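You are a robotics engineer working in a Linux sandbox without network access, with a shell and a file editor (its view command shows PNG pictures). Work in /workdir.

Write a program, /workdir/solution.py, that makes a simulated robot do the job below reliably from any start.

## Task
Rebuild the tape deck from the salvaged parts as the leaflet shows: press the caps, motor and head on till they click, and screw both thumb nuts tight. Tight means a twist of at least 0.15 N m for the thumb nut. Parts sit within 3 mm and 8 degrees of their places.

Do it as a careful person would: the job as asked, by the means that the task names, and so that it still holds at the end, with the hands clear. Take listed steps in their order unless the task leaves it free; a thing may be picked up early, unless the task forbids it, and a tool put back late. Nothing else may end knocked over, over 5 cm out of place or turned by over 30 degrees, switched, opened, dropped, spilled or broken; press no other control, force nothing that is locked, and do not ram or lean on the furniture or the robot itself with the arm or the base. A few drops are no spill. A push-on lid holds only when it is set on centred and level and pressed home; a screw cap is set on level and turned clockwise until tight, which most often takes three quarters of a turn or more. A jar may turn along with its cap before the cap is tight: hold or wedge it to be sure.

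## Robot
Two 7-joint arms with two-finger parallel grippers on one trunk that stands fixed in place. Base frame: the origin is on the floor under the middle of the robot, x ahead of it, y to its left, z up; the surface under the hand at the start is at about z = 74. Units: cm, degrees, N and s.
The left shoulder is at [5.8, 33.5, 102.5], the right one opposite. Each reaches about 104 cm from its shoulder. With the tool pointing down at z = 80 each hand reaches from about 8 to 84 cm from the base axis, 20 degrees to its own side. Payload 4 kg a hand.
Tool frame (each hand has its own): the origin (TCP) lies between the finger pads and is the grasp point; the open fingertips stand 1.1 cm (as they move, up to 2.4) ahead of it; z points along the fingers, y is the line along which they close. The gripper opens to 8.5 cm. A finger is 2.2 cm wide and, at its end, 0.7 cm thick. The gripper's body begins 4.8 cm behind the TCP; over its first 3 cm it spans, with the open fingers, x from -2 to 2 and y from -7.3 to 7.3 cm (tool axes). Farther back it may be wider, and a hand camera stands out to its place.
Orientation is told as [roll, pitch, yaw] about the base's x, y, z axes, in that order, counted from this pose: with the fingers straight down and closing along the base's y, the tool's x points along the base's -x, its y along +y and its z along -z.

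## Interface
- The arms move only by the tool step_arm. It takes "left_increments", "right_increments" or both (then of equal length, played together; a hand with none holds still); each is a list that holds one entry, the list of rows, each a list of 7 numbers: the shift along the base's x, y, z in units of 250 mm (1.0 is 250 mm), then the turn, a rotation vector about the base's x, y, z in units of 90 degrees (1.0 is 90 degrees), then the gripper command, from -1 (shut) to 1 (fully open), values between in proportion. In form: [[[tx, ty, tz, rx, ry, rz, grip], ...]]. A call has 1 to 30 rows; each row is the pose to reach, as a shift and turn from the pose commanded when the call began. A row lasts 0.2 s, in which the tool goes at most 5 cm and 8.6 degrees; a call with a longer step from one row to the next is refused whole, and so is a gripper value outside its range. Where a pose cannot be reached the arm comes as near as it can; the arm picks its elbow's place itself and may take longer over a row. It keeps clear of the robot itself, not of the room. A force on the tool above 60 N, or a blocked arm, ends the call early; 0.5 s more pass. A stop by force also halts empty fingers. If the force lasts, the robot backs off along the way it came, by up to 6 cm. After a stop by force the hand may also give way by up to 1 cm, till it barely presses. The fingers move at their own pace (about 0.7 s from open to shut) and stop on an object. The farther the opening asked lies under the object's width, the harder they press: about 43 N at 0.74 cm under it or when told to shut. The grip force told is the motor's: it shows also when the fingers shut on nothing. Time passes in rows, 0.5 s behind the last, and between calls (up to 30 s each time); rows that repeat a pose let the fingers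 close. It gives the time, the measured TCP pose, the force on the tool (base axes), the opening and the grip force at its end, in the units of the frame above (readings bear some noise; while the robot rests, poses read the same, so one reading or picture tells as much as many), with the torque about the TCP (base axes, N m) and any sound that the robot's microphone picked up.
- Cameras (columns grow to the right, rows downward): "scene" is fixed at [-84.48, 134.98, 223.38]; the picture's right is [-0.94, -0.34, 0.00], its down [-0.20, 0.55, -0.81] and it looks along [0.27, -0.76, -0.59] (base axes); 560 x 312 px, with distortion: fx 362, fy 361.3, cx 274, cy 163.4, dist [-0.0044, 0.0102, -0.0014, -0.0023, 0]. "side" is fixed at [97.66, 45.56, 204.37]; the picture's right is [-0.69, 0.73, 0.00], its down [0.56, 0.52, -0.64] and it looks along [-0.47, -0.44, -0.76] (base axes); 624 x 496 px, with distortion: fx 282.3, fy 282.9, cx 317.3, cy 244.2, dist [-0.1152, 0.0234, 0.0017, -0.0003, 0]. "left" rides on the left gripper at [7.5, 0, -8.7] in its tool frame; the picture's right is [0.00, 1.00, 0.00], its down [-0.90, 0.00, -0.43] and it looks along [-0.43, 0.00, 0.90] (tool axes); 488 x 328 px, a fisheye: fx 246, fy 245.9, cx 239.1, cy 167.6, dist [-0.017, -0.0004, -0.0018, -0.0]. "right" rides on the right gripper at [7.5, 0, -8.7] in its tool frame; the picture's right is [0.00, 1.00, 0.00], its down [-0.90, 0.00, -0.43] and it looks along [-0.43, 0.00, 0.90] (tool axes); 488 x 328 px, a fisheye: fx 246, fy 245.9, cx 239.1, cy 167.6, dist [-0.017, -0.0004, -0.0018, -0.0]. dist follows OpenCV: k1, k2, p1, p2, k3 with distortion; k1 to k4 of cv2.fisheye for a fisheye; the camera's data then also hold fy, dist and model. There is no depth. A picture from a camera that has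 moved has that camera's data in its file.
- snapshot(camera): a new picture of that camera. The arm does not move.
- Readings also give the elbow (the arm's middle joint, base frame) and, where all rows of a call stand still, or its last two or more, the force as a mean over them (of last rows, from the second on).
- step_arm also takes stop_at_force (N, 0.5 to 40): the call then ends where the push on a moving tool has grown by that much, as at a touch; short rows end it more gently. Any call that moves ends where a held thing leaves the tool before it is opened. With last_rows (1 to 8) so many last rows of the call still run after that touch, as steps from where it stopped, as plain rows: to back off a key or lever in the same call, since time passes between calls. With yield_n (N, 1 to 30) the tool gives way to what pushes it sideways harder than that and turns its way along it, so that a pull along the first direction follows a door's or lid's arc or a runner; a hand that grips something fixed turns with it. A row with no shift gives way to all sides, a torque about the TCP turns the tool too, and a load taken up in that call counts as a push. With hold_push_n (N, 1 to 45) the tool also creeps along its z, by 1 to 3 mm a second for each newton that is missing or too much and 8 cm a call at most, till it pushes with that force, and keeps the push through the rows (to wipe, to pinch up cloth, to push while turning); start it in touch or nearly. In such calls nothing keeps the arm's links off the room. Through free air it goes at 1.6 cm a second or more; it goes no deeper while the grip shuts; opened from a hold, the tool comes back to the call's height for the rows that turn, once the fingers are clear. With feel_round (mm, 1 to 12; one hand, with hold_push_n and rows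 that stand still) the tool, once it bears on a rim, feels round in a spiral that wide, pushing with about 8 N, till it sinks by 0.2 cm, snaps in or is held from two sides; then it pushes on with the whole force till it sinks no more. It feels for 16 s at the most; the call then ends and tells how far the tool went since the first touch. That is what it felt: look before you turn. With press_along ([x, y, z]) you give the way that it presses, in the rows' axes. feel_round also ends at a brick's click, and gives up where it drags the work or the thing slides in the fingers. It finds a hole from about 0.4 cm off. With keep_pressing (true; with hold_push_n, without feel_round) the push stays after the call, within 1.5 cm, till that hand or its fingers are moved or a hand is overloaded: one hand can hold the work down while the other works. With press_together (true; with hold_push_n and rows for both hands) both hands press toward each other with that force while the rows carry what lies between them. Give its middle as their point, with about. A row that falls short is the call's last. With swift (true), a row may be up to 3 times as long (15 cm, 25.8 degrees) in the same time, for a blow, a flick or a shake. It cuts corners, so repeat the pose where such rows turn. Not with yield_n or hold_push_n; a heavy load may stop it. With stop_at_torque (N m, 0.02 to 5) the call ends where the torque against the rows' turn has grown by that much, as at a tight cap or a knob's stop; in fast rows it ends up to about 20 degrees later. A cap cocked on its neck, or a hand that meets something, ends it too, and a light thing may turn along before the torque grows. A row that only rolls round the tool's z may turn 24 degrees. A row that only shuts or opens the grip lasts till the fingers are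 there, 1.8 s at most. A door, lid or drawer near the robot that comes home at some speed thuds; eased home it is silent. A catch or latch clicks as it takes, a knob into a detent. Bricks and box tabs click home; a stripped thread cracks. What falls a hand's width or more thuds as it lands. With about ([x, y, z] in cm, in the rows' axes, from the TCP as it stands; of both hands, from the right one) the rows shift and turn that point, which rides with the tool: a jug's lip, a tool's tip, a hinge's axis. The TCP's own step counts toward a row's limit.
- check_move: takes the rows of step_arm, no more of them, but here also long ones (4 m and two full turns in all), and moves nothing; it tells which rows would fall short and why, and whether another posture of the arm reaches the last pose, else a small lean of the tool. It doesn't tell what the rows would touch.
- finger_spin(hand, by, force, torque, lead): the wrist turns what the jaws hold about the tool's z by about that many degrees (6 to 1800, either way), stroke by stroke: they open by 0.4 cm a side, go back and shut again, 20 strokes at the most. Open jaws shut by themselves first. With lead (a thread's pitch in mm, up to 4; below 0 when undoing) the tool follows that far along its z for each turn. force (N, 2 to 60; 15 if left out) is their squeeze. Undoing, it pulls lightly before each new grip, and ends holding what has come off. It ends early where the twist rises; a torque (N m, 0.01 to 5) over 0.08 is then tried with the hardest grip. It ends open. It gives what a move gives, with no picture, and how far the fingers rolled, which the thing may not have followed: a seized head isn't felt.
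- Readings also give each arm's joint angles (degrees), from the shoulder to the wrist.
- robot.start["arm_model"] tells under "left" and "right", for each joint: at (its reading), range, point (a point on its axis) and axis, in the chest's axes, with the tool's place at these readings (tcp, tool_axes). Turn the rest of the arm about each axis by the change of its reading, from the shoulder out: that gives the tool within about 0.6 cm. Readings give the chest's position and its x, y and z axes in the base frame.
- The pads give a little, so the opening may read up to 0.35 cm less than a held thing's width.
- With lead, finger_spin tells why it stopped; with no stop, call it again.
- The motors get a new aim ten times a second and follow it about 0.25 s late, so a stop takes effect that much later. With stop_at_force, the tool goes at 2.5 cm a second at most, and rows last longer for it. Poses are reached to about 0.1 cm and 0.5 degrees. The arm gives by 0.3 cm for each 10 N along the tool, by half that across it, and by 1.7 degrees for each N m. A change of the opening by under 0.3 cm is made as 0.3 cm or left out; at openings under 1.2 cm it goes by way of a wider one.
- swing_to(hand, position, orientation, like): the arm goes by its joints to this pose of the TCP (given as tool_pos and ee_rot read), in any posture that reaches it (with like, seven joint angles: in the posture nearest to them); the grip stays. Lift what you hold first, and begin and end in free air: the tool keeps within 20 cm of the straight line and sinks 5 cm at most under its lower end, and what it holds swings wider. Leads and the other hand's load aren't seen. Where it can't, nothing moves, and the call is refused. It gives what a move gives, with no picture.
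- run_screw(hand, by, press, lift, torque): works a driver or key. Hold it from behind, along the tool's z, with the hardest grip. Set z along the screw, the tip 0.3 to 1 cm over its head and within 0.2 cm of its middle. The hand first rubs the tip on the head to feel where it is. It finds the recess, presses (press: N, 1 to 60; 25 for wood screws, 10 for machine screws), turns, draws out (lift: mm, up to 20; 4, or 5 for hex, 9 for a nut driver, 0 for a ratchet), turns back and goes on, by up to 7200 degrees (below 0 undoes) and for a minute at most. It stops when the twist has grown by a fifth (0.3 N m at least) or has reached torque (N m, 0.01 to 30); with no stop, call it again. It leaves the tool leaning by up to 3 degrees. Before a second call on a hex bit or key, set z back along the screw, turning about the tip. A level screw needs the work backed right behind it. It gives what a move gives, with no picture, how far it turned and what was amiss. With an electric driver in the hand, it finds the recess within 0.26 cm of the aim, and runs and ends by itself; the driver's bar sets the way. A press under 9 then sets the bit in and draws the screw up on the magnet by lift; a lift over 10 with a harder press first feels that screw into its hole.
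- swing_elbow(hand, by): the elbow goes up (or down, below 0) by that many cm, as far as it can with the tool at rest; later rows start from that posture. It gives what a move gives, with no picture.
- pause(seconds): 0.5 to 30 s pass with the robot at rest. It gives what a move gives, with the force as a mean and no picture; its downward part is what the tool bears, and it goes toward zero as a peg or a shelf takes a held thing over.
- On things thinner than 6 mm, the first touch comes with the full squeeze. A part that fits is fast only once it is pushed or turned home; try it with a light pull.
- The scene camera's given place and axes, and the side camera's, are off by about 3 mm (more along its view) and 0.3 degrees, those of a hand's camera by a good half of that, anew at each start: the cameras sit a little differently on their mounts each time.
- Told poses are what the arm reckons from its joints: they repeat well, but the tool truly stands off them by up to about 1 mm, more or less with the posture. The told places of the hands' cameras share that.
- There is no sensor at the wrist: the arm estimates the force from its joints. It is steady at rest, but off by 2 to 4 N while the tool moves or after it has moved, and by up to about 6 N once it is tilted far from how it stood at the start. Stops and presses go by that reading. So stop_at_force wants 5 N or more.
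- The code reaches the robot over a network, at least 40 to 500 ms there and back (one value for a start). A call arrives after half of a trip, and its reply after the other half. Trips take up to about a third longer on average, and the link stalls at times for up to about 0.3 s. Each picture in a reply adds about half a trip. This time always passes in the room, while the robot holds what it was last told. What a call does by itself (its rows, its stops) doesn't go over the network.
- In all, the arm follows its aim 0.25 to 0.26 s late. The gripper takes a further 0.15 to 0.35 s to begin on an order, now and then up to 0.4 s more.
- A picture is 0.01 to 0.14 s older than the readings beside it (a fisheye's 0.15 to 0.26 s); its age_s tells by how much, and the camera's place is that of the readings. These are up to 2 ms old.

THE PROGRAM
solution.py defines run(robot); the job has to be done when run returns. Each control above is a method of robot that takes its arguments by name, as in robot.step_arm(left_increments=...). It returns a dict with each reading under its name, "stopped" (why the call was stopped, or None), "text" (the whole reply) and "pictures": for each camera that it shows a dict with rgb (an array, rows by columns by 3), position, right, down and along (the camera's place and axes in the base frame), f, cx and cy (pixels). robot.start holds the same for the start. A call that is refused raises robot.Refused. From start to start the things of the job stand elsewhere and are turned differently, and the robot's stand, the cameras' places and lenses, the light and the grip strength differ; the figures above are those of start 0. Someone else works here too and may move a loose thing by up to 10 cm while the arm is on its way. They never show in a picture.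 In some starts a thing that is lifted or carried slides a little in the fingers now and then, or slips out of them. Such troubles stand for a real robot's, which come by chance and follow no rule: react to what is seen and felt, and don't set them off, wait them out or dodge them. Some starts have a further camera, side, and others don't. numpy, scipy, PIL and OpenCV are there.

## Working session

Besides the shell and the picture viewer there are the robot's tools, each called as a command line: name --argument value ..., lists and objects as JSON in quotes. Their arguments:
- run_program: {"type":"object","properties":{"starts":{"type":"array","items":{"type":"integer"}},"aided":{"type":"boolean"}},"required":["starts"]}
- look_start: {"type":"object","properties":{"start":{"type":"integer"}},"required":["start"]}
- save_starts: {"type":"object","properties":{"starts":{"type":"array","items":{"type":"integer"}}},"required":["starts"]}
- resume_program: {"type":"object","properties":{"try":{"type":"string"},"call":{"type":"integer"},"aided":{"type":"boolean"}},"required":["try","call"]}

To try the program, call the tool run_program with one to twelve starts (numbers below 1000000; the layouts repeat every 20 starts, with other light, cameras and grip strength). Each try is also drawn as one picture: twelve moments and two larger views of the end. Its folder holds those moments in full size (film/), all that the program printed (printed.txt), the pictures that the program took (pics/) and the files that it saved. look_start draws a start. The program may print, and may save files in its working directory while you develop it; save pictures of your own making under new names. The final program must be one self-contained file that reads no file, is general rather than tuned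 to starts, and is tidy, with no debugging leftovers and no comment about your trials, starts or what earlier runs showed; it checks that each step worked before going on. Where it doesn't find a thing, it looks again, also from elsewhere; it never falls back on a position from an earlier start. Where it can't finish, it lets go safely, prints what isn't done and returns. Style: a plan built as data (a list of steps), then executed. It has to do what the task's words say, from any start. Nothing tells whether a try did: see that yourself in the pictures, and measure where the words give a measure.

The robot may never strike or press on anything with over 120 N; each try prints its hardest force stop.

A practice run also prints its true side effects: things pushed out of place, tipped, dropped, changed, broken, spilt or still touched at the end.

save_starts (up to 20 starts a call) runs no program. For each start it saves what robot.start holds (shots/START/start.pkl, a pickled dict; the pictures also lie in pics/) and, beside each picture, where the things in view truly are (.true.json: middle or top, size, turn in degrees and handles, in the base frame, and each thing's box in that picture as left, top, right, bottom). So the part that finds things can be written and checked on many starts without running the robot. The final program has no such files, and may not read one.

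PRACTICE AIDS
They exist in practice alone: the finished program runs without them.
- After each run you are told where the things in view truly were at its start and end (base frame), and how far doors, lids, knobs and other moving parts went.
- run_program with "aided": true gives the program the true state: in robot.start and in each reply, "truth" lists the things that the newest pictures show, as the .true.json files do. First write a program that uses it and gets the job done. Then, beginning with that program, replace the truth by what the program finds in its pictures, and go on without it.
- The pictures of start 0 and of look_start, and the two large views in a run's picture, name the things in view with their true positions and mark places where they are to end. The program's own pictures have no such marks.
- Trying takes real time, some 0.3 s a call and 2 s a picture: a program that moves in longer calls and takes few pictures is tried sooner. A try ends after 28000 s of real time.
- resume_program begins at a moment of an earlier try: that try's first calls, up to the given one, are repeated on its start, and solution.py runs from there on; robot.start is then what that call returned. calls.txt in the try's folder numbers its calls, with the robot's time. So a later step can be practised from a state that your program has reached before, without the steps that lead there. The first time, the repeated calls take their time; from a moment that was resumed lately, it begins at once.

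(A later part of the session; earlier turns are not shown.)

```bash
cd /workdir && cat src/p4_arm.py src/p5_bench.py
```

```text
# ---------------------------------------------------------------- the arms

DOWN = np.diag([-1., 1., -1.])
WIDE = 8.5


class Setback(Exception):
    """Something did not work; the step is tried afresh."""


class Stuck(Exception):
    """The job cannot go on."""


def attitude(yaw, tilt=0.):
    """The tool's axes; a positive tilt lays the hand back with its camera uppermost."""
    return turn(UP, yaw) @ turn(Y, tilt) @ DOWN


def backed(tool, by):
    return tool.shifted(-tool.rot[:, 2] * by)


def rotation(start, end):
    """The rotation vector, in degrees, from one set of axes to another."""
    return Rotation.from_matrix(end @ start.T).as_rotvec(degrees=True)


def angle(start, end):
    return np.degrees(np.arccos(np.clip(((start * end).sum() - 1) / 2, -1, 1)))


def line(start, end, stride=3.):
    """Evenly spaced poses after `start` up to `end`."""
    shift, spin = end.pos - start.pos, rotation(start.rot, end.rot)
    count = int(np.ceil(max(np.linalg.norm(shift) / stride, np.linalg.norm(spin) / 6, 1)))
    return [Pose(start.pos + shift * share, turn(spin, share) @ start.rot)
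            for share in np.arange(1, count + 1) / count]


class Chain:
    """An arm's joints: where they put the tool, and which angles a pose or a path needs."""

    def __init__(self, model, chest):
        self.zero, self.limits = np.array(model['at']), np.array(model['range'], float)
        self.limits[3, 0] = 12                      # a straighter elbow moves badly
        self.points, self.axes = chest(model['point']), np.array(model['axis']) @ chest.rot.T
        self.axes /= np.linalg.norm(self.axes, axis=1)[:, None]
        self.tool = chest @ Pose(np.array(model['tcp']), np.array(model['tool_axes']).T)
        self.hand = np.linalg.norm(self.tool.pos - self.points[5])

    def forward(self, angles):
        """The tool's pose, and a point and the axis of each joint."""
        link, points, axes = Pose(np.zeros(3)), [], []
        for point, axis, change in zip(self.points, self.axes, angles - self.zero):
            points.append(link(point))
            axes.append(link.rot @ axis)
            rot = turn(axis, change)
            link = link @ Pose(point - rot @ point, rot)
        return link @ self.tool, np.array(points), np.array(axes)

    def wrist(self, tool):
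        """The wrist's place relative to the shoulder."""
        return backed(tool, self.hand).pos - self.points[1]

    def slack(self, angles):
        return min((angles - self.limits[:, 0]).min(), (self.limits[:, 1] - angles).min())

    def is_sound(self, angles):
        """Whether a posture keeps off the joints' limits and off a straight wrist, which moves badly."""
        return angles is not None and self.slack(angles) > 4 and abs(angles[5]) > 17

    def solve(self, angles, goal, free=np.ones(7)):
        for _ in range(25):
            tool, points, axes = self.forward(angles)
            error = np.r_[goal.pos - tool.pos, 30 * np.radians(rotation(tool.rot, goal.rot))]
            if np.linalg.norm(error) < .15:
                return angles
            slopes = np.c_[np.cross(axes, tool.pos - points), 30 * axes].T * free
            change = np.degrees(slopes.T @ np.linalg.solve(slopes @ slopes.T + np.eye(6), error))
            angles = angles + change / max(1, np.abs(change).max() / 25)
        return None

    def posture(self, goal):
        """The angles that reach a pose with the elbow straight up, or None."""
        wrist = self.wrist(goal)
        if not 25 < np.linalg.norm(wrist) < 73.5:
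            return None
        angles = np.array([bearing(wrist) * self.axes[0, 2], 35, 0, 75, 0, 70, 0])
        tool, _, axes = self.forward(angles)
        angles[6] = np.degrees(np.arctan2(np.cross(tool.rot[:, 1], goal.rot[:, 1]) @ axes[6],
                                          tool.rot[:, 1] @ goal.rot[:, 1]))
        angles = self.solve(angles, goal, free=np.arange(7) != 2)
        return wrap(angles) if angles is not None and self.is_sound(wrap(angles)) else None

    def trace(self, angles, path):
        """The postures that the arm takes along a path of rows, or None where it would fall short."""
        postures = [angles]
        for pose in path:
            angles = self.solve(angles, pose)
            if not self.is_sound(angles) or np.abs(angles - postures[-1]).max() > 25:
                return None
            postures.append(angles)
        return postures


class Arm:
    """One hand's controls and readings, in the frame that both hands share."""

    def __init__(self, robot, name):
        self.robot, self.name, self.side = robot, name, 1 if name == 'left' else -1
        self.reply = start = robot.start
        chest = Pose(np.array(start['chest position']), np.array(start['chest axes']).T)
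        self.chain = Chain(start['arm_model'][name], chest)
        self.camera = Camera(start['pictures'][name])
        self.offset = np.zeros(3)           # from this arm's readings to the shared frame
        self.asked = WIDE
        self.load = None                    # the part in the jaws, with its pose in the tool frame
        self.dropped = None                 # a part that has left the jaws, where it was last held
        self.parked = self.clicked = False

    def reading(self, what):
        return np.array(self.reply[f'{self.name}_{what}'], float)

    @property
    def tool(self):
        rot = Rotation.from_euler('xyz', self.reading('ee_rot'), degrees=True).as_matrix() @ DOWN
        return Pose(self.reading('tool_pos') + self.offset, rot)

    @property
    def angles(self):
        return self.reading('joint angles')

    @property
    def opening(self):
        return float(self.reading('width'))

    def effort(self, rot):
        """A small cost for calling on this hand with these axes."""
        return .3 if self.parked else angle(self.tool.rot, rot) / 500

    def view(self, picture):
        return View(self.camera, picture, self.offset, self.tool, self.opening)

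    def look(self):
        return self.view(self.robot.snapshot(camera=self.name)['pictures'][self.name])

    def command(self, control, **arguments):
        """Calls a control; gives why it stopped, if it did."""
        try:
            self.reply = getattr(self.robot, control)(**arguments)
        except self.robot.Refused as refusal:
            raise Setback(f'a move was refused ({refusal})') from None
        self.clicked |= any(sound in str(self.reply.get('heard')) for sound in ('snap', 'click'))
        if self.load and self.opening < .5:
            self.dropped, self.load = Part(self.load.kind, self.tool @ self.load.pose), None
            raise Setback('it slipped out of the fingers')
        return self.reply['stopped'] or ''

    def follow(self, path, **options):
        """Plays poses as rows; gives whether a touch that was asked for ended them."""
        base = self.tool
        while path:
            poses, path = path[:26], path[26:]
            rows = [[*(pose.pos - base.pos) / 25, *rotation(base.rot, pose.rot) / 90, 2 * self.asked / WIDE - 1]
                    for pose in poses]
            stopped = self.command('step_arm', **{f'{self.name}_increments': [np.array(rows).tolist()]}, **options)
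            if stopped and options and 'left the tool' not in stopped:
                return True
            if stopped:
                raise Setback(stopped)
            base = poses[-1]
        return False

    def go(self, goal, stride=3., within=.3):
        """Goes straight to a pose, and takes out what error is left beyond `within`."""
        for _ in range(4):
            self.follow(line(self.tool, goal, stride) + [goal])
            error = np.r_[(self.tool.pos - goal.pos) * (1, 1, .5), angle(self.tool.rot, goal.rot) / 8]
            if np.linalg.norm(error) < within:
                return
        if np.linalg.norm(error) > .5:
            raise Setback('the arm fell short')

    def feel(self, goal, force, stride=.2):
        """Goes slowly toward a pose; gives whether something stopped the hand on the way."""
        return self.follow(line(self.tool, goal, stride) + [goal], stop_at_force=force)

    def push(self, force, rows=8, **options):
        self.follow([self.tool] * rows, hold_push_n=force, **options)

    def grip(self, opening):
        if abs(opening - self.asked) > .05:
            self.asked = float(np.clip(opening, 0, WIDE))
            self.follow([self.tool] * 2)

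    def swing(self, goal, angles):
        stopped = self.command(
            'swing_to', hand=self.name, position=(goal.pos - self.offset).tolist(), like=angles.tolist(),
            orientation=Rotation.from_matrix(goal.rot @ DOWN).as_euler('xyz', degrees=True).tolist())
        if stopped:
            raise Setback(stopped)


# ---------------------------------------------------------------- what is where

class Bench:
    """The bench's map, the chassis with what has been fitted, and the loose parts."""
    TALL = 27.          # nothing is taken to stand higher above the bench
    RANGE = 67.         # parts are sought this far round the chassis
    LOW = 10.2          # a hand this high clears the chassis and all parts
    RAKE = .4           # the leaflet, behind the chassis, leans back by at least this much

    def __init__(self):
        self.level = 74.
        self.map = BenchMap()
        self.deck = None
        self.fixed = []                     # solids of the chassis and its fitted parts
        self.cradle = []
        self.parts = []
        self.wanted = [step.kind for step in PLAN]
        self.fallen = []                    # kinds that may lie any way up
        self.lost = {}                      # where a part of each kind was last missed

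    def of_kind(self, kind):
        return [part for part in self.parts if part.kind is kind]

    def solids(self, but=None):
        loose = [solid for part in self.parts if part is not but for solid in part.solids]
        return [solid for solid in self.fixed + self.cradle + loose if solid.side != 'hole']

    def gaps(self, tools, shape, solids):
        """For each tool pose, how far a shape that rides on it keeps from everything, up to 1 cm."""
        points = np.array([tool(shape) for tool in tools])
        height = points[..., 2] - self.level
        room = self.map.at(self.map.room, points)
        if self.deck and room.min() < 2:
            raked = self.map.at(self.map.room, points - self.RAKE * height[..., None] * self.deck.rot[:, 0])
            room = np.maximum(room, raked * (np.abs(self.deck.inverse()(points)[..., 1]) < 33))
        gaps = np.minimum(np.minimum(height, np.maximum(room, height - self.TALL) - 1), 1.)
        low = height < self.LOW
        if low.any():
            points, nearest = points[low], gaps[low]
            least, most = points.min(0), points.max(0)
            for solid in solids:
                reach = np.abs(solid.pose.rot) @ solid.half + 1
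                if (solid.pose.pos + reach > least).all() and (solid.pose.pos - reach < most).all():
                    near = points[:, 2] < solid.pose.pos[2] + reach[2]
                    nearest[near] = np.minimum(nearest[near], solid.distance(points[near]))
            gaps[low] = nearest
        return gaps.min(-1)

    def lifted(self, tool, shape):
        """The pose, raised till the shape is above all low things."""
        return tool.shifted(UP * max(self.level + self.LOW - tool(shape)[:, 2].min(), 0))

    def free_spots(self, part):
        """Places on the bare bench, each with the room that the part would have there."""
        spots = (lattice(30, 50, 2.5) + (*self.deck.pos[:2], self.level)).reshape(-1, 3)
        room = np.min([solid.distance(spots + .7 * UP) for solid in self.solids(but=part)]
                      + [self.map.at(self.map.inland, spots) - 2], axis=0)
        room -= np.hypot(*part.kind.solids[0].half[:2]) if part.kind is BRACE else part.kind.radius
        return spots[room > 2], room[room > 2]

    def open_ground(self, view):
        """The pixels of a view that look down on the bench, past the chassis and all tall things."""
        every = np.s_[:, :]
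        usable = view.clear & (view.rays()[..., 2] < -.45) & ~grow(view.outline(self.fixed), 2)
        for height in np.arange(4, min(self.TALL, view.eye[2] - self.level), 4):
            usable &= self.map.at(self.map.room, view.on_level(every, self.level + height)) > 0
        ground = view.on_level(every, self.level)
        return (usable & (self.map.at(self.map.inland, ground) > .3)
                & (np.linalg.norm(ground - self.deck.pos, axis=-1) < self.RANGE))

    def observe(self, view, afresh=None):
        """Brings the list of loose parts up to date with a view."""
        usable, trusted = self.open_ground(view), []
        for part in list(self.parts):
            mask = view.outline(part.solids)
            shown = (mask & usable).sum() / max(mask.sum(), 1)
            distance = np.linalg.norm(part.middle - view.eye) / max(shown, .1) ** 2
            if shown > .4 and view.bare[mask & usable].mean() > .7:
                self.parts.remove(part)
                self.lost[part.kind.name] = part.middle
            elif part is not afresh and distance > min(.8 * part.seen_from, 50):
                trusted.append(part)
        if BRACE in self.wanted and not any(part.kind is BRACE for part in trusted):
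            self.find_brace(view, usable)
        known = [solid for part in trusted + self.of_kind(BRACE) if part in self.parts for solid in part.solids]
        self.explain_blobs(view, usable & ~grow(view.outline(known + self.cradle), 3))

    def find_brace(self, view, usable):
        """Looks for the brace on its cradle and, if it shows elsewhere, on the bench."""
        brace = find_brace(view, usable, self.level + CRADLE_HEIGHT)
        if brace and (not self.cradle or apart(brace.middle, self.cradle[-1].pose.pos) < 2):
            self.cradle = placed(CRADLE, brace.pose)
        elif brace and any(brace.solids[0].distance(rest.pose.pos + UP) > 1 for rest in self.cradle):
            brace = find_brace(view, usable, self.level)
        if brace:
            self.parts = [part for part in self.parts if part.kind is not BRACE
                          and brace.solids[0].distance(part.middle) > 1.5] + [brace]

    def explain_blobs(self, view, usable):
        kinds = [kind for kind in KINDS if kind in self.wanted and kind is not BRACE]
        stuff = shrink(grow(usable & ~view.bare, 1), 1)
        for _ in range(30):
            depth = cv2.distanceTransform((stuff & usable).astype(np.uint8), cv2.DIST_L2, 3)
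            pixel = peak(blur(depth, 1))
            centre = view.on_level(pixel, self.level + 1)
            radius = depth[pixel] * np.linalg.norm(centre - view.eye) / view.camera.focal[0]
            if depth[pixel] < 2.5:
                break
            stuff &= cv2.circle(np.ones_like(depth), (int(pixel[1]), int(pixel[0])), int(1.5 * depth[pixel]), 0, -1) > 0
            if radius < .4:
                continue
            part = identify(view, usable, centre, self.level, kinds, self.fallen)
            if part:
                usable = usable & ~grow(view.outline(part.solids), 3)
            else:
                thing = Kind('thing', (disc(radius, 0, 2.4),), (), 2.4)
                part = Part(thing, Pose(np.array([*centre[:2], self.level])))
            same = [old for old in self.parts if old.kind is not BRACE
                    and apart(old.middle, part.middle) < .8 * (old.kind.radius + part.kind.radius)]
            if part.kind.grips or not any(old.kind.grips for old in same):
                self.parts = [old for old in self.parts if old not in same] + [part]
```

```bash
cd /workdir && cat src/p6_plan.py src/p7_hands.py
```

```text
# ---------------------------------------------------------------- planning a move of a part

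class Grasp(NamedTuple):
    arm: Arm
    tool: Pose
    tilt: float
    held: Pose              # the part in the tool frame
    width: float
    opening: float

    @property
    def stand_off(self):
        """From where the hand looks at the part before it goes in."""
        return backed(self.tool, 6)


class Hop(NamedTuple):
    """A part's way from where it lies to its seat or, if not final, to a better place on the bench."""
    grasp: Grasp
    route: list
    put: Pose
    final: bool


RELEASE = .9            # how much wider than a part the jaws open to let go of it


def cheapest_first(options, surcharge):
    """Yields (cost, option) by rising cost; the surcharge, None to refuse, is worked out on demand."""
    heap = [(cost, number, False, option) for number, (cost, option) in enumerate(options)]
    heapify(heap)
    while heap:
        cost, number, priced, option = heappop(heap)
        if priced:
            yield cost, option
        elif (extra := surcharge(option)) is not None:
            heappush(heap, (cost + extra, number, True, option))


def strain(arm, tool):
    """The cost of an arm's posture at a pose; None if out of reach or near the trunk or the other arm."""
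    wrist = backed(tool, arm.chain.hand).pos
    keeps_off = min(arm.side * tool.pos[1], arm.side * wrist[1]) > -25 and wrist[0] > 16
    angles = arm.chain.posture(tool) if keeps_off else None
    if angles is None:
        return None
    return max(0, 30 - arm.chain.slack(angles)) / 30 + max(0, 10 - arm.side * tool.pos[1]) / 60


def load_skin(kind, held):
    return held(np.concatenate([solid.skin(.6) for solid in kind.solids]))


class Planner:
    TILTS = (-35, 68)       # the hand's tilts between which it clears the bench

    def __init__(self, arms, bench):
        self.arms, self.bench = arms, bench
        self.failed = []                    # grasps that led to a setback

    def mistrust(self, arm, part, rot):
        return 1.5 * sum(grasp.arm is arm and angle(grasp.tool.rot, rot) < 40
                         and apart(grasp.tool(grasp.held.pos), part.pose.pos) < 2 for grasp in self.failed)

    def tightness(self, tool, shape, solids):
        """The cost of the hand's nearness to things on its way in to a pose, or None if it would touch."""
        if self.bench.gaps([tool], shape, solids)[0] < .16:
            return None
        gap = self.bench.gaps([backed(tool, by) for by in (.6, 2.5, 5)], shape, solids).min()
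        return 2 * max(0, .7 - gap) if gap > .25 else None

    @staticmethod
    def holds(part, rot):
        """Yields (cost, width, tool pose) for the ways in which the pads can cover enough of a part."""
        def tool(middle, width, slide, over):
            return Pose(middle + rot @ (slide, 0, over - fingertip(width)), rot)

        axis, slides = part.pose.rot[:, 2] @ rot, (0, -.35, .35, -.7, .7)
        if abs(axis[1]) > .9:                       # end to end
            for over, slide in product((.8, .55, .3), slides):
                yield 1.5 + 1.5 * abs(slide) - over, part.kind.length, tool(part.middle, part.kind.length, slide, over)
            return
        for width, low, high in part.kind.grips:
            stretch = np.linspace(low - high, high - low, 21)[:, None] / 2 * axis
            deepest = (high - low) / 2 - .25 if abs(axis[2]) > .99 else 1.
            for over, slide in product(deepest - .25 * np.arange(6), slides):
                covered = (high - low) * np.mean((np.abs(stretch[:, 0] - slide) < 1) & (stretch[:, 2] < over - .1))
                if covered > .42:
                    yield (1.5 * abs(slide) + max(0, 1.5 - covered) + (deepest - over) / 5, width,
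                           tool(part.pose(UP * (low + high) / 2), width, slide, over))

    def grasps(self, part, arms, tilts, yaw_step):
        """Yields (cost, grasp), the best for each attitude of each hand."""
        others, heading, best = self.bench.solids(but=part), bearing(part.pose.rot[:, 1]) - 90, {}

        def tightness(grasp):
            flanges = [solid for solid in part.solids
                       if solid.half[1] > grasp.width / 2 + .1 and grasp.width != part.kind.length]
            return self.tightness(grasp.tool, hand_skin(grasp.width, grasp.opening), others + flanges)

        def surcharge(way):
            arm, yaw, tilt = way
            options = [(cost + (1.5 - spare) / 2, Grasp(arm, tool, tilt, tool.inverse() @ part.pose, width, width + spare))
                       for cost, width, tool in self.holds(part, attitude(yaw, tilt)) for spare in (1.5, .9)]
            if options and strain(arm, options[0][1].tool) is not None:
                for cost, grasp in islice(cheapest_first(options, tightness), 1):
                    best[way], above = grasp, self.bench.lifted(grasp.stand_off, hand_skin(0, WIDE)).shifted(UP / 2)
                    strains = strain(arm, grasp.tool), strain(arm, above)
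                    return None if None in strains else cost + strains[0]
            return None

        ways = [(abs(tilt) / 45 + arm.effort(attitude(yaw, tilt)) + self.mistrust(arm, part, attitude(yaw, tilt)),
                 (arm, yaw, tilt)) for arm, yaw, tilt in product(arms, heading + np.arange(0, 360, yaw_step), tilts)]
        return ((cost, best[way]) for cost, way in cheapest_first(ways, surcharge))

    def puts(self, part, grasp, options):
        """Yields (cost, tool pose) for those of the options where the hand can let go."""
        others, shape = self.bench.solids(but=part), hand_skin(grasp.width, grasp.width + RELEASE)

        def surcharge(tool):
            cost = strain(grasp.arm, tool)
            if cost is None or strain(grasp.arm, self.bench.lifted(backed(tool, 4), shape)) is None:
                return None
            tightness = self.tightness(tool, shape, others)
            return None if tightness is None else cost + tightness

        return cheapest_first([(cost + angle(grasp.tool.rot, tool.rot) / 250, tool) for cost, tool in options],
                              surcharge)

    def route(self, part, grasp, above):
        """The lowest clear way up, across and down to a pose above the put, or None."""
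        shape = np.r_[hand_skin(grasp.width), load_skin(part.kind, grasp.held)]
        others, chain = self.bench.solids(but=part), grasp.arm.chain
        needed = min(.9, *self.bench.gaps([end.shifted(12 * UP) for end in (grasp.tool, above)], shape, others)) - .05
        for height in max(grasp.tool.pos[2] + 2, above.pos[2]) + np.array([0, 1.5, 3, 5, 7, 10]):
            start, end = (tool.shifted(UP * (height - tool.pos[2])) for tool in (grasp.tool, above))
            if self.bench.gaps([start] + line(start, end, 1.), shape, others).min() > needed:
                path = line(grasp.tool, start) + line(start, end) + line(end, above)
                return [start, end] if chain.trace(chain.posture(grasp.tool), path) else None
        return None

    def best_hop(self, part, grasps, options, step=None, useful=lambda pose: True):
        """The cheapest way to carry a part to one of the options: to a step's seat, or else to the bench."""
        best, lowest = None, np.inf
        hover = step.entry + .6 if step else 1.
        for cost, grasp in islice(grasps, 40):
            if cost > lowest - .5:
                break
            for more, put in islice(self.puts(part, grasp, options(grasp)), 20):
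                if cost + more > lowest:
                    break
                route = self.route(part, grasp, put.shifted(UP * hover))
                if route and useful(put @ grasp.held):
                    best, lowest = Hop(grasp, route, put, step is not None), cost + more
            if best and not step:
                break
        return best

    def seat_poses(self, step):
        return [self.bench.deck @ Pose(np.array(step.seat, float), turn(UP, spin))
                for spin in range(90, 450, step.kind.symmetry)]

    def seaters(self, step):
        """The arms that reach a step's seat."""
        over = self.seat_poses(step)[0].pos + UP * (step.entry + 5)
        return [arm for arm in self.arms if strain(arm, Pose(over, attitude(arm.side * 90))) is not None]

    def places(self, part, step, room_wanted):
        """Free spots on the bench, well apart, as (cost, spot); those near the part and its seat are cheap."""
        seat, seaters, places = self.seat_poses(step)[0].pos, self.seaters(step), []
        for spot, room in zip(*self.bench.free_spots(part)):
            reaching = [arm for arm in self.arms if arm.side * spot[1] > -18
                        and 33 < np.linalg.norm(arm.chain.wrist(Pose(spot + 6 * UP, DOWN))) < 68]
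            if reaching and self.bench.map.at(self.bench.map.room, spot) > 9:
                handy = any(arm in seaters for arm in reaching)
                places.append((apart(spot, part.middle) / 30 + apart(spot, seat) / 60
                               + max(0, room_wanted - room) / 4 + 2 * (not handy), spot))
        chosen = []
        for cost, spot in sorted(places, key=lambda place: place[0]):
            if len(chosen) < 30 and all(apart(spot, other) > 4.5 for _, other in chosen):
                chosen.append((cost, spot))
        return chosen

    @staticmethod
    def put_downs(part, grasp, tilt, places, yaw_step):
        """(cost, tool pose) for each way to set a held part down at these places with this tilt."""
        load, middle, found = load_skin(part.kind, grasp.held), grasp.held(UP * part.kind.length / 2), []
        for yaw in bearing(grasp.tool.rot[:, 1]) - 90 + np.arange(0, 360, yaw_step):
            rot = attitude(yaw, tilt)
            lowest = min((load @ rot[2]).min(), (hand_skin(grasp.width) @ rot[2]).min() - .2)
            drop = (load @ rot[2]).min() - lowest
            offset = -rot @ middle * (1, 1, 0) - lowest * UP
            found += [(cost + 3 * drop, Pose(spot + offset, rot)) for cost, spot in places if drop < 1]
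        return found

    def final_hop(self, part, step):
        def options(grasp):
            return [(0, seat @ grasp.held.inverse()) for seat in self.seat_poses(step)]

        return self.best_hop(part, self.grasps(part, self.seaters(step), [0], part.kind.symmetry), options, step)

    def righting_hop(self, part, step):
        """A move that stands a part up, or turns it half way if it is upside down."""
        places = self.places(part, step, 5)

        def options(grasp):
            upright = np.degrees(np.arctan2(grasp.held.rot[0, 2], -grasp.held.rot[2, 2]))
            tilt = np.clip(upright, *self.TILTS)
            lean = abs(upright - tilt)
            if lean > max(8, part.lean - 85):
                return []
            return [(cost + lean / 15, put) for cost, put in self.put_downs(part, grasp, tilt, places, 20)]

        grasps = self.grasps(part, self.arms, (-30, 60, -25, 65, -35, 55), 180 if part.lean < 179 else part.kind.symmetry)
        return self.best_hop(part, grasps, options)

    def advance(self, part, step):
        return self.final_hop(part, step) if part.lean < 1 else self.righting_hop(part, step)

    def shifting_hop(self, part, step):
        """A move that takes a part, as it lies, to a place from where it can go on."""
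        places, lying, here = self.places(part, step, 5 if part.lean < 1 else 10), part.lean % 180 > 1, part.pose

        def useful(pose):
            part.pose = pose
            onward = self.advance(part, step)
            part.pose = here
            return onward is not None

        def options(grasp):
            return self.put_downs(part, grasp, grasp.tilt, places, 60 if lying else 30)

        grasps = self.grasps(part, self.arms, (0, 15, 30, 45, -15, -30), 90 if lying else part.kind.symmetry)
        return self.best_hop(part, grasps, options, useful=useful)

    def next_hop(self, part, step):
        return self.advance(part, step) or self.shifting_hop(part, step)


# ---------------------------------------------------------------- moving about and looking

class Rover:
    """Takes the empty hands about, one at a time, and finds things with their cameras."""
    OVERVIEW = ((50, 2), (50, 28), (66, 40), (50, 52))                      # x and y on a hand's side
    ROUND_DECK = ((90, 0, 9), (90, 0, -1), (0, 4, 6), (180, -4, 6), (-90, 0, 1), (-90, 0, -9))   # yaw, x, y

    def __init__(self, arms, bench):
        self.arms, self.bench = arms, bench

    def travel(self, arm, goal, opening=WIDE):
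        for other in self.arms:
            if other is not arm and not other.parked:
                self.park(other)
        arm.parked = False
        self.cross(arm, goal, opening)

    def park(self, arm):
        self.cross(arm, Pose(np.array([32., arm.side * 58, 110.]), attitude(arm.side * 90)), WIDE)
        arm.parked = True

    def cross(self, arm, goal, opening):
        """Up into clear air, across by the joints, and down again."""
        bench, chain, shape = self.bench, arm.chain, hand_skin(arm.asked, opening)
        start, end, solids = bench.lifted(arm.tool, shape), bench.lifted(goal, shape), bench.solids()
        if start.pos[2] > arm.tool.pos[2] + .3:
            arm.go(start)
        arm.grip(opening)
        needed = min(.9, *bench.gaps([start, end], shape, solids)) - .1
        home = Pose(np.array([36., arm.side * 24, 108.]), attitude(arm.side * 90))
        halfway = Pose((start.pos + end.pos) / 2 + 7 * UP, end.rot)
        leave, arrive = ([[]] + [[pose.shifted(by)] for by in (7 * UP, 3 * UP - 9 * X, 18 * UP)] for pose in (start, end))
        for stops in sorted((a + b + c + [end] for a, b, c in product(leave, ([], [halfway], [home]), arrive)), key=len):
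            postures = [chain.posture(stop) for stop in stops]
            if any(angles is None for angles in postures):
                continue
            sweep = [chain.forward(angles)[0] for a, b in zip([arm.angles] + postures, postures)
                     for angles in np.linspace(a, b, int(np.abs((b - a) * (4, 4, 4, 4, 3, 3, 1)).max() / 12) + 2)]
            if (bench.gaps(sweep[1:-1] or [end], shape, solids).min() > needed
                    and min(tool(shape)[:, 2].min() for tool in sweep) > bench.level + bench.LOW - 1.5):
                for stop, angles in zip(stops, postures):
                    arm.swing(stop, angles)
                return arm.go(goal)
        raise Setback('no clear way leads there')

    def is_free(self, arm, tool):
        shape = hand_skin(0, WIDE)
        return (strain(arm, tool) is not None and strain(arm, self.bench.lifted(tool, shape)) is not None
                and self.bench.gaps([tool], shape, self.bench.solids())[0] > .8)

    def look_at(self, point, height, yaws=range(0, 360, 30), afresh=None):
        """Looks at a point from about this height, or as nearly so as a hand can; gives the view."""
        options = []
        for arm, yaw, tilt, aside in product(self.arms, yaws, (0, 25), lattice(10, 10, 5).reshape(-1, 3)):
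            rot = attitude(yaw, tilt)
            tool = Pose(point + aside - rot @ (.3 * (height - 6), 0, height), rot)
            options.append((arm.effort(rot) + tilt / 25 + np.linalg.norm(aside) / 6, (arm, tool)))
        for _, (arm, tool) in cheapest_first(options, lambda way: strain(*way) if self.is_free(*way) else None):
            self.travel(arm, tool)
            view = arm.look()
            self.bench.observe(view, afresh)
            return view
        return None

    def get_bearings(self):
        """Maps the bench from above, finds the chassis, calibrates both hands and lists the parts."""
        bench, views = self.bench, {}
        for arm in self.arms:
            views[arm] = [arm.view(arm.robot.start['pictures'][arm.name])]
        for arm in self.arms:
            for x, y in self.OVERVIEW:
                self.travel(arm, Pose(np.array([x, arm.side * y, 104.]), attitude(arm.side * 90)))
                views[arm].append(arm.look())
            arm.camera.tint = bench_tint(views[arm], bench.level)
        every = [view for arm in self.arms for view in views[arm]]
        for view in every:
            bench.map.add(view, bench.level)
        bench.deck = find_deck(bench.map, every, bench.level)
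        if bench.deck is None:
            raise Setback('the chassis was not found')
        bench.map.settle([BOARD.at(bench.deck)])
        decks = {arm: self.calibrate(arm, views[arm]) for arm in reversed(self.arms)}
        bench.deck = Pose(np.mean([deck.pos for deck in decks.values()], axis=0),
                          Rotation.from_matrix([deck.rot for deck in decks.values()]).mean().as_matrix())
        for arm, deck in decks.items():
            arm.offset = bench.deck.pos - deck.pos
        bench.level = bench.deck.pos[2] - PLATE_HEIGHT
        bench.fixed = placed(CHASSIS, bench.deck)
        for view in sorted(every, key=lambda view: -view.eye[1]):
            bench.observe(view)

    def calibrate(self, arm, overviews):
        """Looks at the plate from all round and touches it; gives the chassis's pose as this arm has it."""
        deck, views = self.bench.deck, []
        for yaw, x, y in self.ROUND_DECK:
            tool = Pose(deck([x, arm.side * y, 10]), deck.rot @ attitude(arm.side * yaw))
            if self.is_free(arm, tool):
                self.travel(arm, tool)
                views.append(arm.look())
        sightings = [(view, find_marks(view, match_plate(view, deck)[1])) for view in views + overviews]
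        deck = calibrate(sightings, deck, .5)
        if deck is None:
            raise Setback('the marks on the plate were not found')
        touch = Pose(deck([-7, 0, fingertip(0)]), deck.rot @ attitude(arm.side * 90))
        self.travel(arm, touch.shifted(1.5 * UP), 0)
        if not arm.feel(touch.shifted(-1.2 * UP), 6, .1):
            raise Setback('the plate was not felt')
        deck = deck.shifted(UP * (arm.tool.pos[2] - touch.pos[2]))
        return calibrate(sightings, deck, .01) or deck

    def hunt(self, kind):
        """Yields (point, height) to look at for a missing kind, the likeliest first."""
        bench = self.bench
        if kind.name in bench.lost:
            for aside in ((0, 0), (0, 9), (0, -9), (-9, 0), (9, 0)):
                yield np.array([*bench.lost[kind.name][:2] + aside, bench.level]), 17
        for part in sorted(bench.parts, key=lambda part: (part.kind is not kind, apart(part.middle, bench.deck.pos))):
            doubtful = part.kind is kind or len(bench.of_kind(part.kind)) > bench.wanted.count(part.kind)
            if doubtful and part in bench.parts and part.seen_from > 22 and apart(part.middle, bench.deck.pos) < 60:
                yield part.middle, 8
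        for y, x in product((14, 28, 42, 0, -14, -28, -42, -56), (-14, 4, 22)):
            point = np.array([*bench.deck([x, y, 0])[:2], bench.level])
            if bench.map.at(bench.map.inland, point) > 0:
                yield point, 17

    def find(self, kind):
        """The loose parts of a kind that have been seen well; looks for one if there is none."""
        for point, height in self.hunt(kind):
            if any(part.seen_from < 75 for part in self.bench.of_kind(kind)):
                break
            self.look_at(point, height)
        return [part for part in self.bench.of_kind(kind) if part.seen_from < 75]
```

```bash
cd /workdir && cat src/devtail.py tmp/dev.py tmp/stats.py tmp/simplan.py; ls runs
```

```text
# ======== DEV ONLY
import pickle, time, traceback
np.set_printoptions(precision=2, suppress=True, linewidth=170)
REC = dict(calls=[], notes=[])
def NOTE(line): open('trace.txt', 'a').write(f"{len(REC['calls'])} {line}\n")
class Spy:
    def __init__(s, r): s.r = r; s.start = r.start; s.Refused = r.Refused; REC['start'] = r.start
    def __getattr__(s, k):
        def f(**kw):
            try: L = getattr(s.r, k)(**kw)
            except s.r.Refused as e:
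                NOTE(f'   REFUSED {k} {e}'); raise
            REC['calls'].append((k, kw, L))
            if k != 'snapshot':
                e = [l[:200] for l in L['text'].split('\n') if not l.startswith(('left_', 'right_', 'chest', 't:', 'stopped in row', 'stops so far', 'heard: snap')) and 'joints allow' not in l]
                if e or L['stopped'] and 'as much as was asked' not in L['stopped']: NOTE(f"   # {k} {L['stopped']} {e}")
            return L
        return f
_print = print
def print(*a): _print(f"[{len(REC['calls'])}]", *a); NOTE('!! ' + ' '.join(map(str, a)))
def ang(T): yaw = bearing(T.rot[:, 1]) - 90; z = turn(UP, -yaw) @ T.rot[:, 2]; return round(wrap(yaw)), round(np.degrees(np.arctan2(-z[0], -z[2])))
def spy_on(cls, name, after):
    old = getattr(cls, name)
    def new(*a, **k):
        t = time.process_time(); r = old(*a, **k); after(r, time.process_time() - t, *a); return r
    setattr(cls, name, new)
spy_on(Fitter, '__init__', lambda r, t, F, robot: REC.update(F=F))
spy_on(Planner, 'next_hop', lambda h, t, P, part, step: NOTE(f"plan {part.kind.name} at {part.middle} lean {part.lean:.0f}: " + (f"{h.grasp.arm.name} {'final' if h.final else 'stage'} pick {ang(h.grasp.tool)} held {h.grasp.held.pos} open {h.grasp.opening:.1f} put {ang(h.put)} {h.put.pos} cruise {h.route[0].pos[2]:.1f}" if h else 'NONE') + f" {t:.1f}s"))
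def log_hand(r, t, F, arm, view):
    NOTE(f"   in hand {r.pos - arm.load.pose.pos} from {arm.load.pose.pos} w {arm.opening}")
    REC['notes'].append(dict(tag='hand', n=len(REC['calls']), kind=arm.load.kind.name, arm=arm.name, held=tuple(arm.load.pose), seen=tuple(r)))
spy_on(Fitter, 'in_hand', log_hand)
spy_on(Fitter, 'seat', lambda r, t, F, arm, step: NOTE(f"   seated d={arm.tool.pos - F.hop.put.pos} F={arm.reading('force')} {'snap' if arm.clicked else ''}"))
spy_on(Fitter, 'press', lambda r, t, F, arm, step, spot: NOTE(f"   pressed proud={r:.2f} {'snap' if arm.clicked else ''}"))
spy_on(Arm, 'push', lambda r, t, arm, force, *a: NOTE(f"   push {force} F={arm.reading('force')} {'snap' if arm.clicked else ''}"))
spy_on(Rover, 'look_at', lambda r, t, R, point, height, *a: NOTE(f"   look_at {point} {height} {r and r.tool.pos}"))
_run = run
def run(robot):
    t = time.time()
    try: _run(Spy(robot))
    except Exception: traceback.print_exc()
    F = REC.pop('F'); B = F.bench
    REC.update(deck=B.deck and tuple(B.deck), level=B.level, cams={a.name: (a.camera.mount, a.camera.tint, a.offset) for a in F.arms},
               parts=[(p.kind.name, p.middle, p.seen_from) for p in B.parts], room=B.map.room.astype(np.float16), inland=B.map.inland.astype(np.float16))
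    pickle.dump(REC, open('rec.pkl', 'wb'))
    print('pics', sum(c[0] == 'snapshot' for c in REC['calls']), 'cpu', round(time.process_time()), 'real', round(time.time() - t))
import sys,pickle,glob,json,time
src=''.join(open(f).read() for f in sorted(glob.glob('/workdir/src/p[0-9]_*.py')))
import os
if not os.path.exists('/workdir/tmp/_all.py') or open('/workdir/tmp/_all.py').read()!=src: open('/workdir/tmp/_all.py','w').write(src)
from _all import *
np.set_printoptions(precision=2,suppress=True,linewidth=170)
DOWN=np.diag([-1.,1,-1])
def toolpose(r,h): return Pose(np.array(r[h+'_tool_pos'],float),Rotation.from_euler('xyz',r[h+'_ee_rot'],degrees=True).as_matrix()@DOWN)
def load8(s):
    log,T=pickle.load(open(f'/workdir/runs/008_start{s}/log.pkl','rb')); cams={}; V=[]
    for tag,h,r,c in log:
        cam=cams.setdefault(h,None) or cams.__setitem__(h,Camera(c)) or cams[h]
        v=View(cam,c,np.zeros(3),toolpose(r,h),r[h+'_width']); v.tag=tag; v.h=h; V.append(v)
    for h,cam in cams.items(): cam.tint=bench_tint([v for v in V if v.h==h and v.tag=='survey'],74)
    return V,T
def save(name,rgb,gain=1): cv2.imwrite('/workdir/tmp/'+name+'.png',np.clip(np.asarray(rgb,float)[:,:,::-1]*gain,0,255).astype(np.uint8))
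def grid(ims,n,name='v0',gain=1):
    ims=list(ims)
    while len(ims)%n: ims.append(ims[0]*0)
    save(name,np.vstack([np.hstack(ims[i:i+n]) for i in range(0,len(ims),n)]),gain)
NAME={'idler gear':IDLER,'reel table':REEL,'reel cap':REEL_CAP,'loading motor':MOTOR,'cam gear':CAM,'capstan flywheel':FLYWHEEL,'audio head':HEAD,'pinch roller':PINCH,'guide roller':GUIDE,'lower drum':LOWER_DRUM,'upper drum':UPPER_DRUM,'drum cap':DRUM_CAP,'cross brace':BRACE,'thumb nut':NUT}
def truepose(t):
    k=NAME[t['name']]; R=turn(UP,t['yaw'])@turn(Y,t['tilt']); c=np.array(t['centre'],float)
    if t['tilt']==90 and c[2]<76: c[2]=74+k.radius
    if t['tilt']==0 and t['foot_top_z'][0]==74: c[2]=74+k.length/2
    return k,Pose(c-R[:,2]*k.length/2,R)
def calib8(s):
    V,T=load8(s); C=np.array([t for t in T if t['name']=='cross brace'][0]['centre'])-[10.5,29,-.8]; D={}
    for h in ('left','right'):
        vs=[v for v in V if v.h==h and (v.tag=='cal' or v.tag=='survey')]
        D[h]=calibrate([(v,find_marks(v,match_plate(v,Pose(C))[1])) for v in vs],Pose(C),.03)
    return V,T,D,C
def overlay(v,solids,centre,half=3.5,size=240,label='',gain=1.4):
    u=v.pixels(centre); r=half*246/np.linalg.norm(centre-v.eye); g=np.linspace(r,-r,size)
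    U,W=np.meshgrid(u[0]+g,u[1]+g); U=U.astype(np.float32); W=W.astype(np.float32)
    im=np.clip(cv2.remap(v.rgb,U,W,cv2.INTER_CUBIC)*gain,0,255)
    f=cast(v.eye,cv2.remap(v.rays(),U,W,cv2.INTER_LINEAR),solids); e=(f!=np.roll(f,1,0))|(f!=np.roll(f,1,1)); e&=((np.indices(e.shape)//2).sum(0)%3==0)
    im[e]=(255,0,255); im=np.ascontiguousarray(im.astype(np.uint8)); cv2.putText(im,label,(3,12),0,.42,(255,255,0),1); return im

class Rec:
    """Replay helper: views of a recorded run with the final calibration."""
    def __init__(s,run):
        s.dir=f'/workdir/runs/{run}'; s.R=R=pickle.load(open(s.dir+'/rec.pkl','rb'))
        class Rb: start=R['start']
        s.arms={h:Arm(Rb,h) for h in ('left','right')}
        for h,a in s.arms.items(): a.camera.mount,a.camera.tint,a.offset=R['cams'][h]
        s.deck=Pose(*R['deck']); s.level=R['level']; s.views={}
        for h,a in s.arms.items(): v=a.view(R['start']['pictures'][h]); v.h=h; v.truth=R['start'].get('truth'); s.views[-1-(h=='left')]=v
        for n,(k,kw,L) in enumerate(R['calls'],1):
            if k=='snapshot':
                h=kw['camera']; v=s.arms[h].view(L['pictures'][h]); v.h=h; v.truth=L.get('truth'); s.views[n]=v
            elif 'left_tool_pos' in L:
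                for a in s.arms.values(): a.reply=L
    def bench(s):
        B=Bench(); B.level=s.level; B.deck=s.deck; B.fixed=placed(CHASSIS,s.deck); B.map.room=s.R['room'].astype(np.float32); B.map.inland=s.R['inland'].astype(np.float32); return B
def calls(r,a,b):
    for n in range(a,b+1):
        k,kw,L=r.R['calls'][n-1]
        if k=='snapshot': print(n,'snap',kw['camera']); continue
        h=kw.get('hand') or ('left' if 'left_increments' in kw else 'right')
        rows=kw.get(h+'_increments',[[]])[0]
        print(n,k[:5],h[0],len(rows),np.array(rows[-1])*[25,25,25,90,90,90,1] if rows else '',{x:y for x,y in kw.items() if x not in ('hand','like',h+'_increments','position','orientation')},'->',np.array(L[h+'_tool_pos']),np.array(L[h+'_ee_rot']),'F',np.array(L[h+'_force']),'w',L[h+'_width'],'q',np.round(L[h+'_joint angles']).astype(int),(L['stopped'] or '')[25:60],L.get('heard',''))
from dev import *
import sys,re,collections
def jaw_middle(view):
    step,slack=.03,20
    grid=lattice(1.5,view.opening/2+1.8,step)
    edges=np.abs(cv2.Sobel(view.sample(view.colour[...,0],view.tool(np.dstack([np.full(grid.shape[:2],1.1),grid[...,1],grid[...,0]-1.5]))),cv2.CV_32F,1,0))
    sc=cv2.matchTemplate(edges,edges[:,::-1][:,slack:-slack].copy(),cv2.TM_CCOEFF_NORMED)[0]
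    return (np.argmax(sc)-slack)*step/2, sc.max()
rows=collections.defaultdict(list)
for run in sys.argv[1:]:
    r=Rec(run); C=r.R['calls']; T=open(r.dir+'/trace.txt').read().split('\n'); step=0
    hands={N['n']:N for N in r.R['notes'] if N['tag']=='hand'}
    for l in T:
        m=re.match(r'(\d+) +seated',l)
        if m:
            n=int(m[1]); nv=max(k for k in r.views if k<=n); v=r.views[nv]; h=v.h
            feel=[k for k in range(nv+1,n+1) if 'stop_at_force' in C[k-1][1]][0]
            aim=toolpose(C[feel-2][2],h); end=toolpose(C[n-1][2],h); off=r.arms[h].offset
            st=PLAN[step]; de=deck_error(v,r.deck); jy,sc=jaw_middle(v)
            N=hands.get(nv); g=hands.get(max([k for k in hands if k<nv]))
            seen=N['seen'][0] if N else np.zeros(3); held=N['held'][0] if N else np.zeros(3)
            # where the pin seems to be in the deck frame, given in-hand estimates
            e=end.shifted(off)
            pin=r.deck.inverse()(e([ (2*held[0]+seen[0])/3,jy,0])-de)[:2]-st.seat[:2]
            rows[step].append((run[-2:],h[0],round(wrap(bearing(e.rot[:,1])-90)),pin,e.inverse()(aim.pos+off)[:2],jy,sc,held[1],seen[1],n-feel>0,float(re.search(r'd=\[(.*?)\]',l)[1].split()[2])))
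        m=re.match(r'(\d+) +pressed proud=(\S+)',l)
        if m:
            rows[step][-1]+=(float(m[2]),)
            if not any('did not go home' in x or 'not on its seat' in x for x in T[T.index(l):T.index(l)+3]): step+=1
for s,R in sorted(rows.items()):
    P=np.array([x[3] for x in R])
    print(f"{PLAN[s].kind.name:13s}{str(PLAN[s].seat):20s} pin off {P.mean(0)} sd {P.std(0)} rounds {sum(x[9] for x in R)}/{len(R)} dz {np.median([x[10] for x in R]):.2f} proud {[x[11] for x in R if len(x)>11]}")
for run in sorted({x[0] for R in rows.values() for x in R}):
    for h in 'lr':
        A=np.array([x[5:9] for s,R in sorted(rows.items()) for x in R if x[0]==run and x[1]==h and s!=16])
        if len(A): print(run,h,'jaw',A[:,0],'min sc %.2f'%A[:,1].min(),'gripped %.2f %.2f'%(A[:,2].mean(),A[:,2].std()),'carried %.2f %.2f'%(A[:,3].mean(),A[:,3].std()))
from dev import *
import sys,copy
RUN={0:'015_start0',6:'015_start6',15:'015_start15',16:'015_start16',13:None}
for s in (1,2,3,4,7,18): RUN[s]=f'013_start{s}'
for s in (5,8,9,10,11,12,14,17,19): RUN[s]=f'016_start{s}'
KN={k.name:k for k in KINDS}
class FakeArm(Arm):
    def __init__(s,a):
        s.__dict__.update(a.__dict__); s._tool=Pose(np.array([32.,s.side*58,110]),attitude(s.side*90)); s._q=s.chain.posture(s._tool); s.parked=True; s.asked=WIDE; s.n=0
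    tool=property(lambda s:s._tool); angles=property(lambda s:s._q)
    def go(s,goal,stride=3.,within=.3):
        s.chain.is_sound=lambda q: q is not None and s.chain.slack(q)>0 and abs(q[5])>8
        q=s.chain.trace(s._q,line(s._tool,goal,stride)); del s.chain.is_sound
        if q is None: raise Setback(f'short {s._tool.pos} -> {goal.pos} {s._q}')
        s._q=q[-1]; s._tool=goal
    def grip(s,o): s.asked=o
    def swing(s,goal,q): s._q=q; s._tool=goal
def world(s):
    r=Rec(RUN[s]); B=r.bench()
    ov=[v for n,v in r.views.items() if n<=76 and v.tool.pos[2]>100]
    B.map=BenchMap()
    for v in ov: B.map.add(v,74.)
    B.map.settle([BOARD.at(B.deck)])
    for n,v in sorted([(n,v) for n,v in r.views.items() if n<=76 and v.tool.pos[2]>100],key=lambda p:-p[1].eye[1]): B.observe(v)
    T=[]
    for f in glob.glob(f'/workdir/shots/{s}/pics/*.true.json'):
        J=json.load(open(f)); T+=J if isinstance(J,list) else J['things']
    return r,B,T
def ang(T): yaw = bearing(T.rot[:, 1]) - 90; z = turn(UP, -yaw) @ T.rot[:, 2]; return round(wrap(yaw)), round(np.degrees(np.arctan2(-z[0], -z[2]))), round(np.degrees(np.arcsin(T.rot[2,1])))
def simulate(s,seed=None,verbose=False):
    r,B,T=world(s); rng=np.random.default_rng(seed)
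    extra=[(p.kind.name,p.middle[:2],round(p.seen_from)) for p in B.parts if p.seen_from>75 or len(B.of_kind(p.kind))>B.wanted.count(p.kind)]
    if extra and seed is None: print(s,'   extra',*extra)
    arms=[FakeArm(a) for a in r.arms.values()]; P=Planner(arms,B); Rv=Rover(arms,B); out=[]; t0=time.process_time(); worst=0
    for step in PLAN:
        c=sorted(B.of_kind(step.kind),key=lambda p:p.seen_from+apart(p.middle,B.deck.pos))
        if not c: out.append('MISSING '+step.kind.name); continue
        part=c[0]; hs=''
        if seed is not None and step.kind is not BRACE:
            spots,room=B.free_spots(part); near=[q for q in spots if apart(q,part.middle)<10.5 and B.map.at(B.map.room,q)>4 and q[0]<85]
            if near: part.pose=resting(part.kind,near[rng.integers(len(near))],B.level,rng.uniform(0,360),90. if part.kind.lies else 0.)
        for _ in range(5):
            t=time.process_time(); h=P.next_hop(part,step); worst=max(worst,time.process_time()-t)
            if h is None: hs+=f'NONE{part.middle[:2]} lean {part.lean:.0f} head {bearing(part.pose.rot[:,2]):.0f}'; break
            g=h.grasp; a=g.arm
            if verbose: print(step.kind.name,part.middle,a.name,ang(g.tool),g.held.pos,'->',ang(h.put),h.put.pos,h.final)
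            try:
                Rv.travel(a,g.stand_off,g.opening); a.go(g.tool); a.grip(g.width)
                for p in h.route+[h.put]: a.go(p)
                a.grip(g.width+RELEASE); a.go(backed(h.put,4))
            except Setback as e: hs+=f'[{e} {a.tool.pos} {ang(a.tool)} -> {g.stand_off.pos} {ang(g.tool)}]'; a._tool=backed(h.put,4); a._q=a.chain.posture(a._tool)
            new=h.put@g.held; hs+=a.name[0].upper() if h.final else a.name[0]+('^' if abs(Part(part.kind,new).lean-part.lean)>30 else '')+('~' if ang(g.tool)[2] else '')
            if h.final: break
            l=Part(part.kind,new).lean
            part.pose=resting(part.kind,new(UP*part.kind.length/2),B.level,bearing(new.rot[:,1])-90 if l<20 else bearing(new.rot[:,2]),0. if l<20 else 90.)
        B.parts.remove(part); B.wanted.remove(step.kind); B.fixed=placed(step.kind.solids,P.seat_poses(step)[0])+B.fixed
        out.append(hs if 'NONE' not in hs and '[' not in hs else step.kind.name+':'+hs)
    print(s,seed,' '.join(out),f'{time.process_time()-t0:.0f}s worst {worst:.0f}',flush=True)
if __name__=='__main__':
    seed=None if sys.argv[1]=='-' else int(sys.argv[1])
    for s in map(int,sys.argv[2:]): simulate(s,None if seed is None else seed+s,len(sys.argv)==3)
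002_start1
003_start0
004_start16
005_start16
006_start16
007_start0
007_start13
008_start0
008_start13
008_start15
008_start6
009_start16
010_start16
011_start16
012_start0
013_start1
013_start18
013_start2
013_start3
013_start4
013_start7
014_start0
015_start0
015_start15
015_start16
015_start6
016_start10
016_start11
016_start12
016_start14
016_start17
016_start19
016_start5
016_start8
016_start9
017_start0
017_start11
017_start15
017_start16
017_start3
017_start6
```

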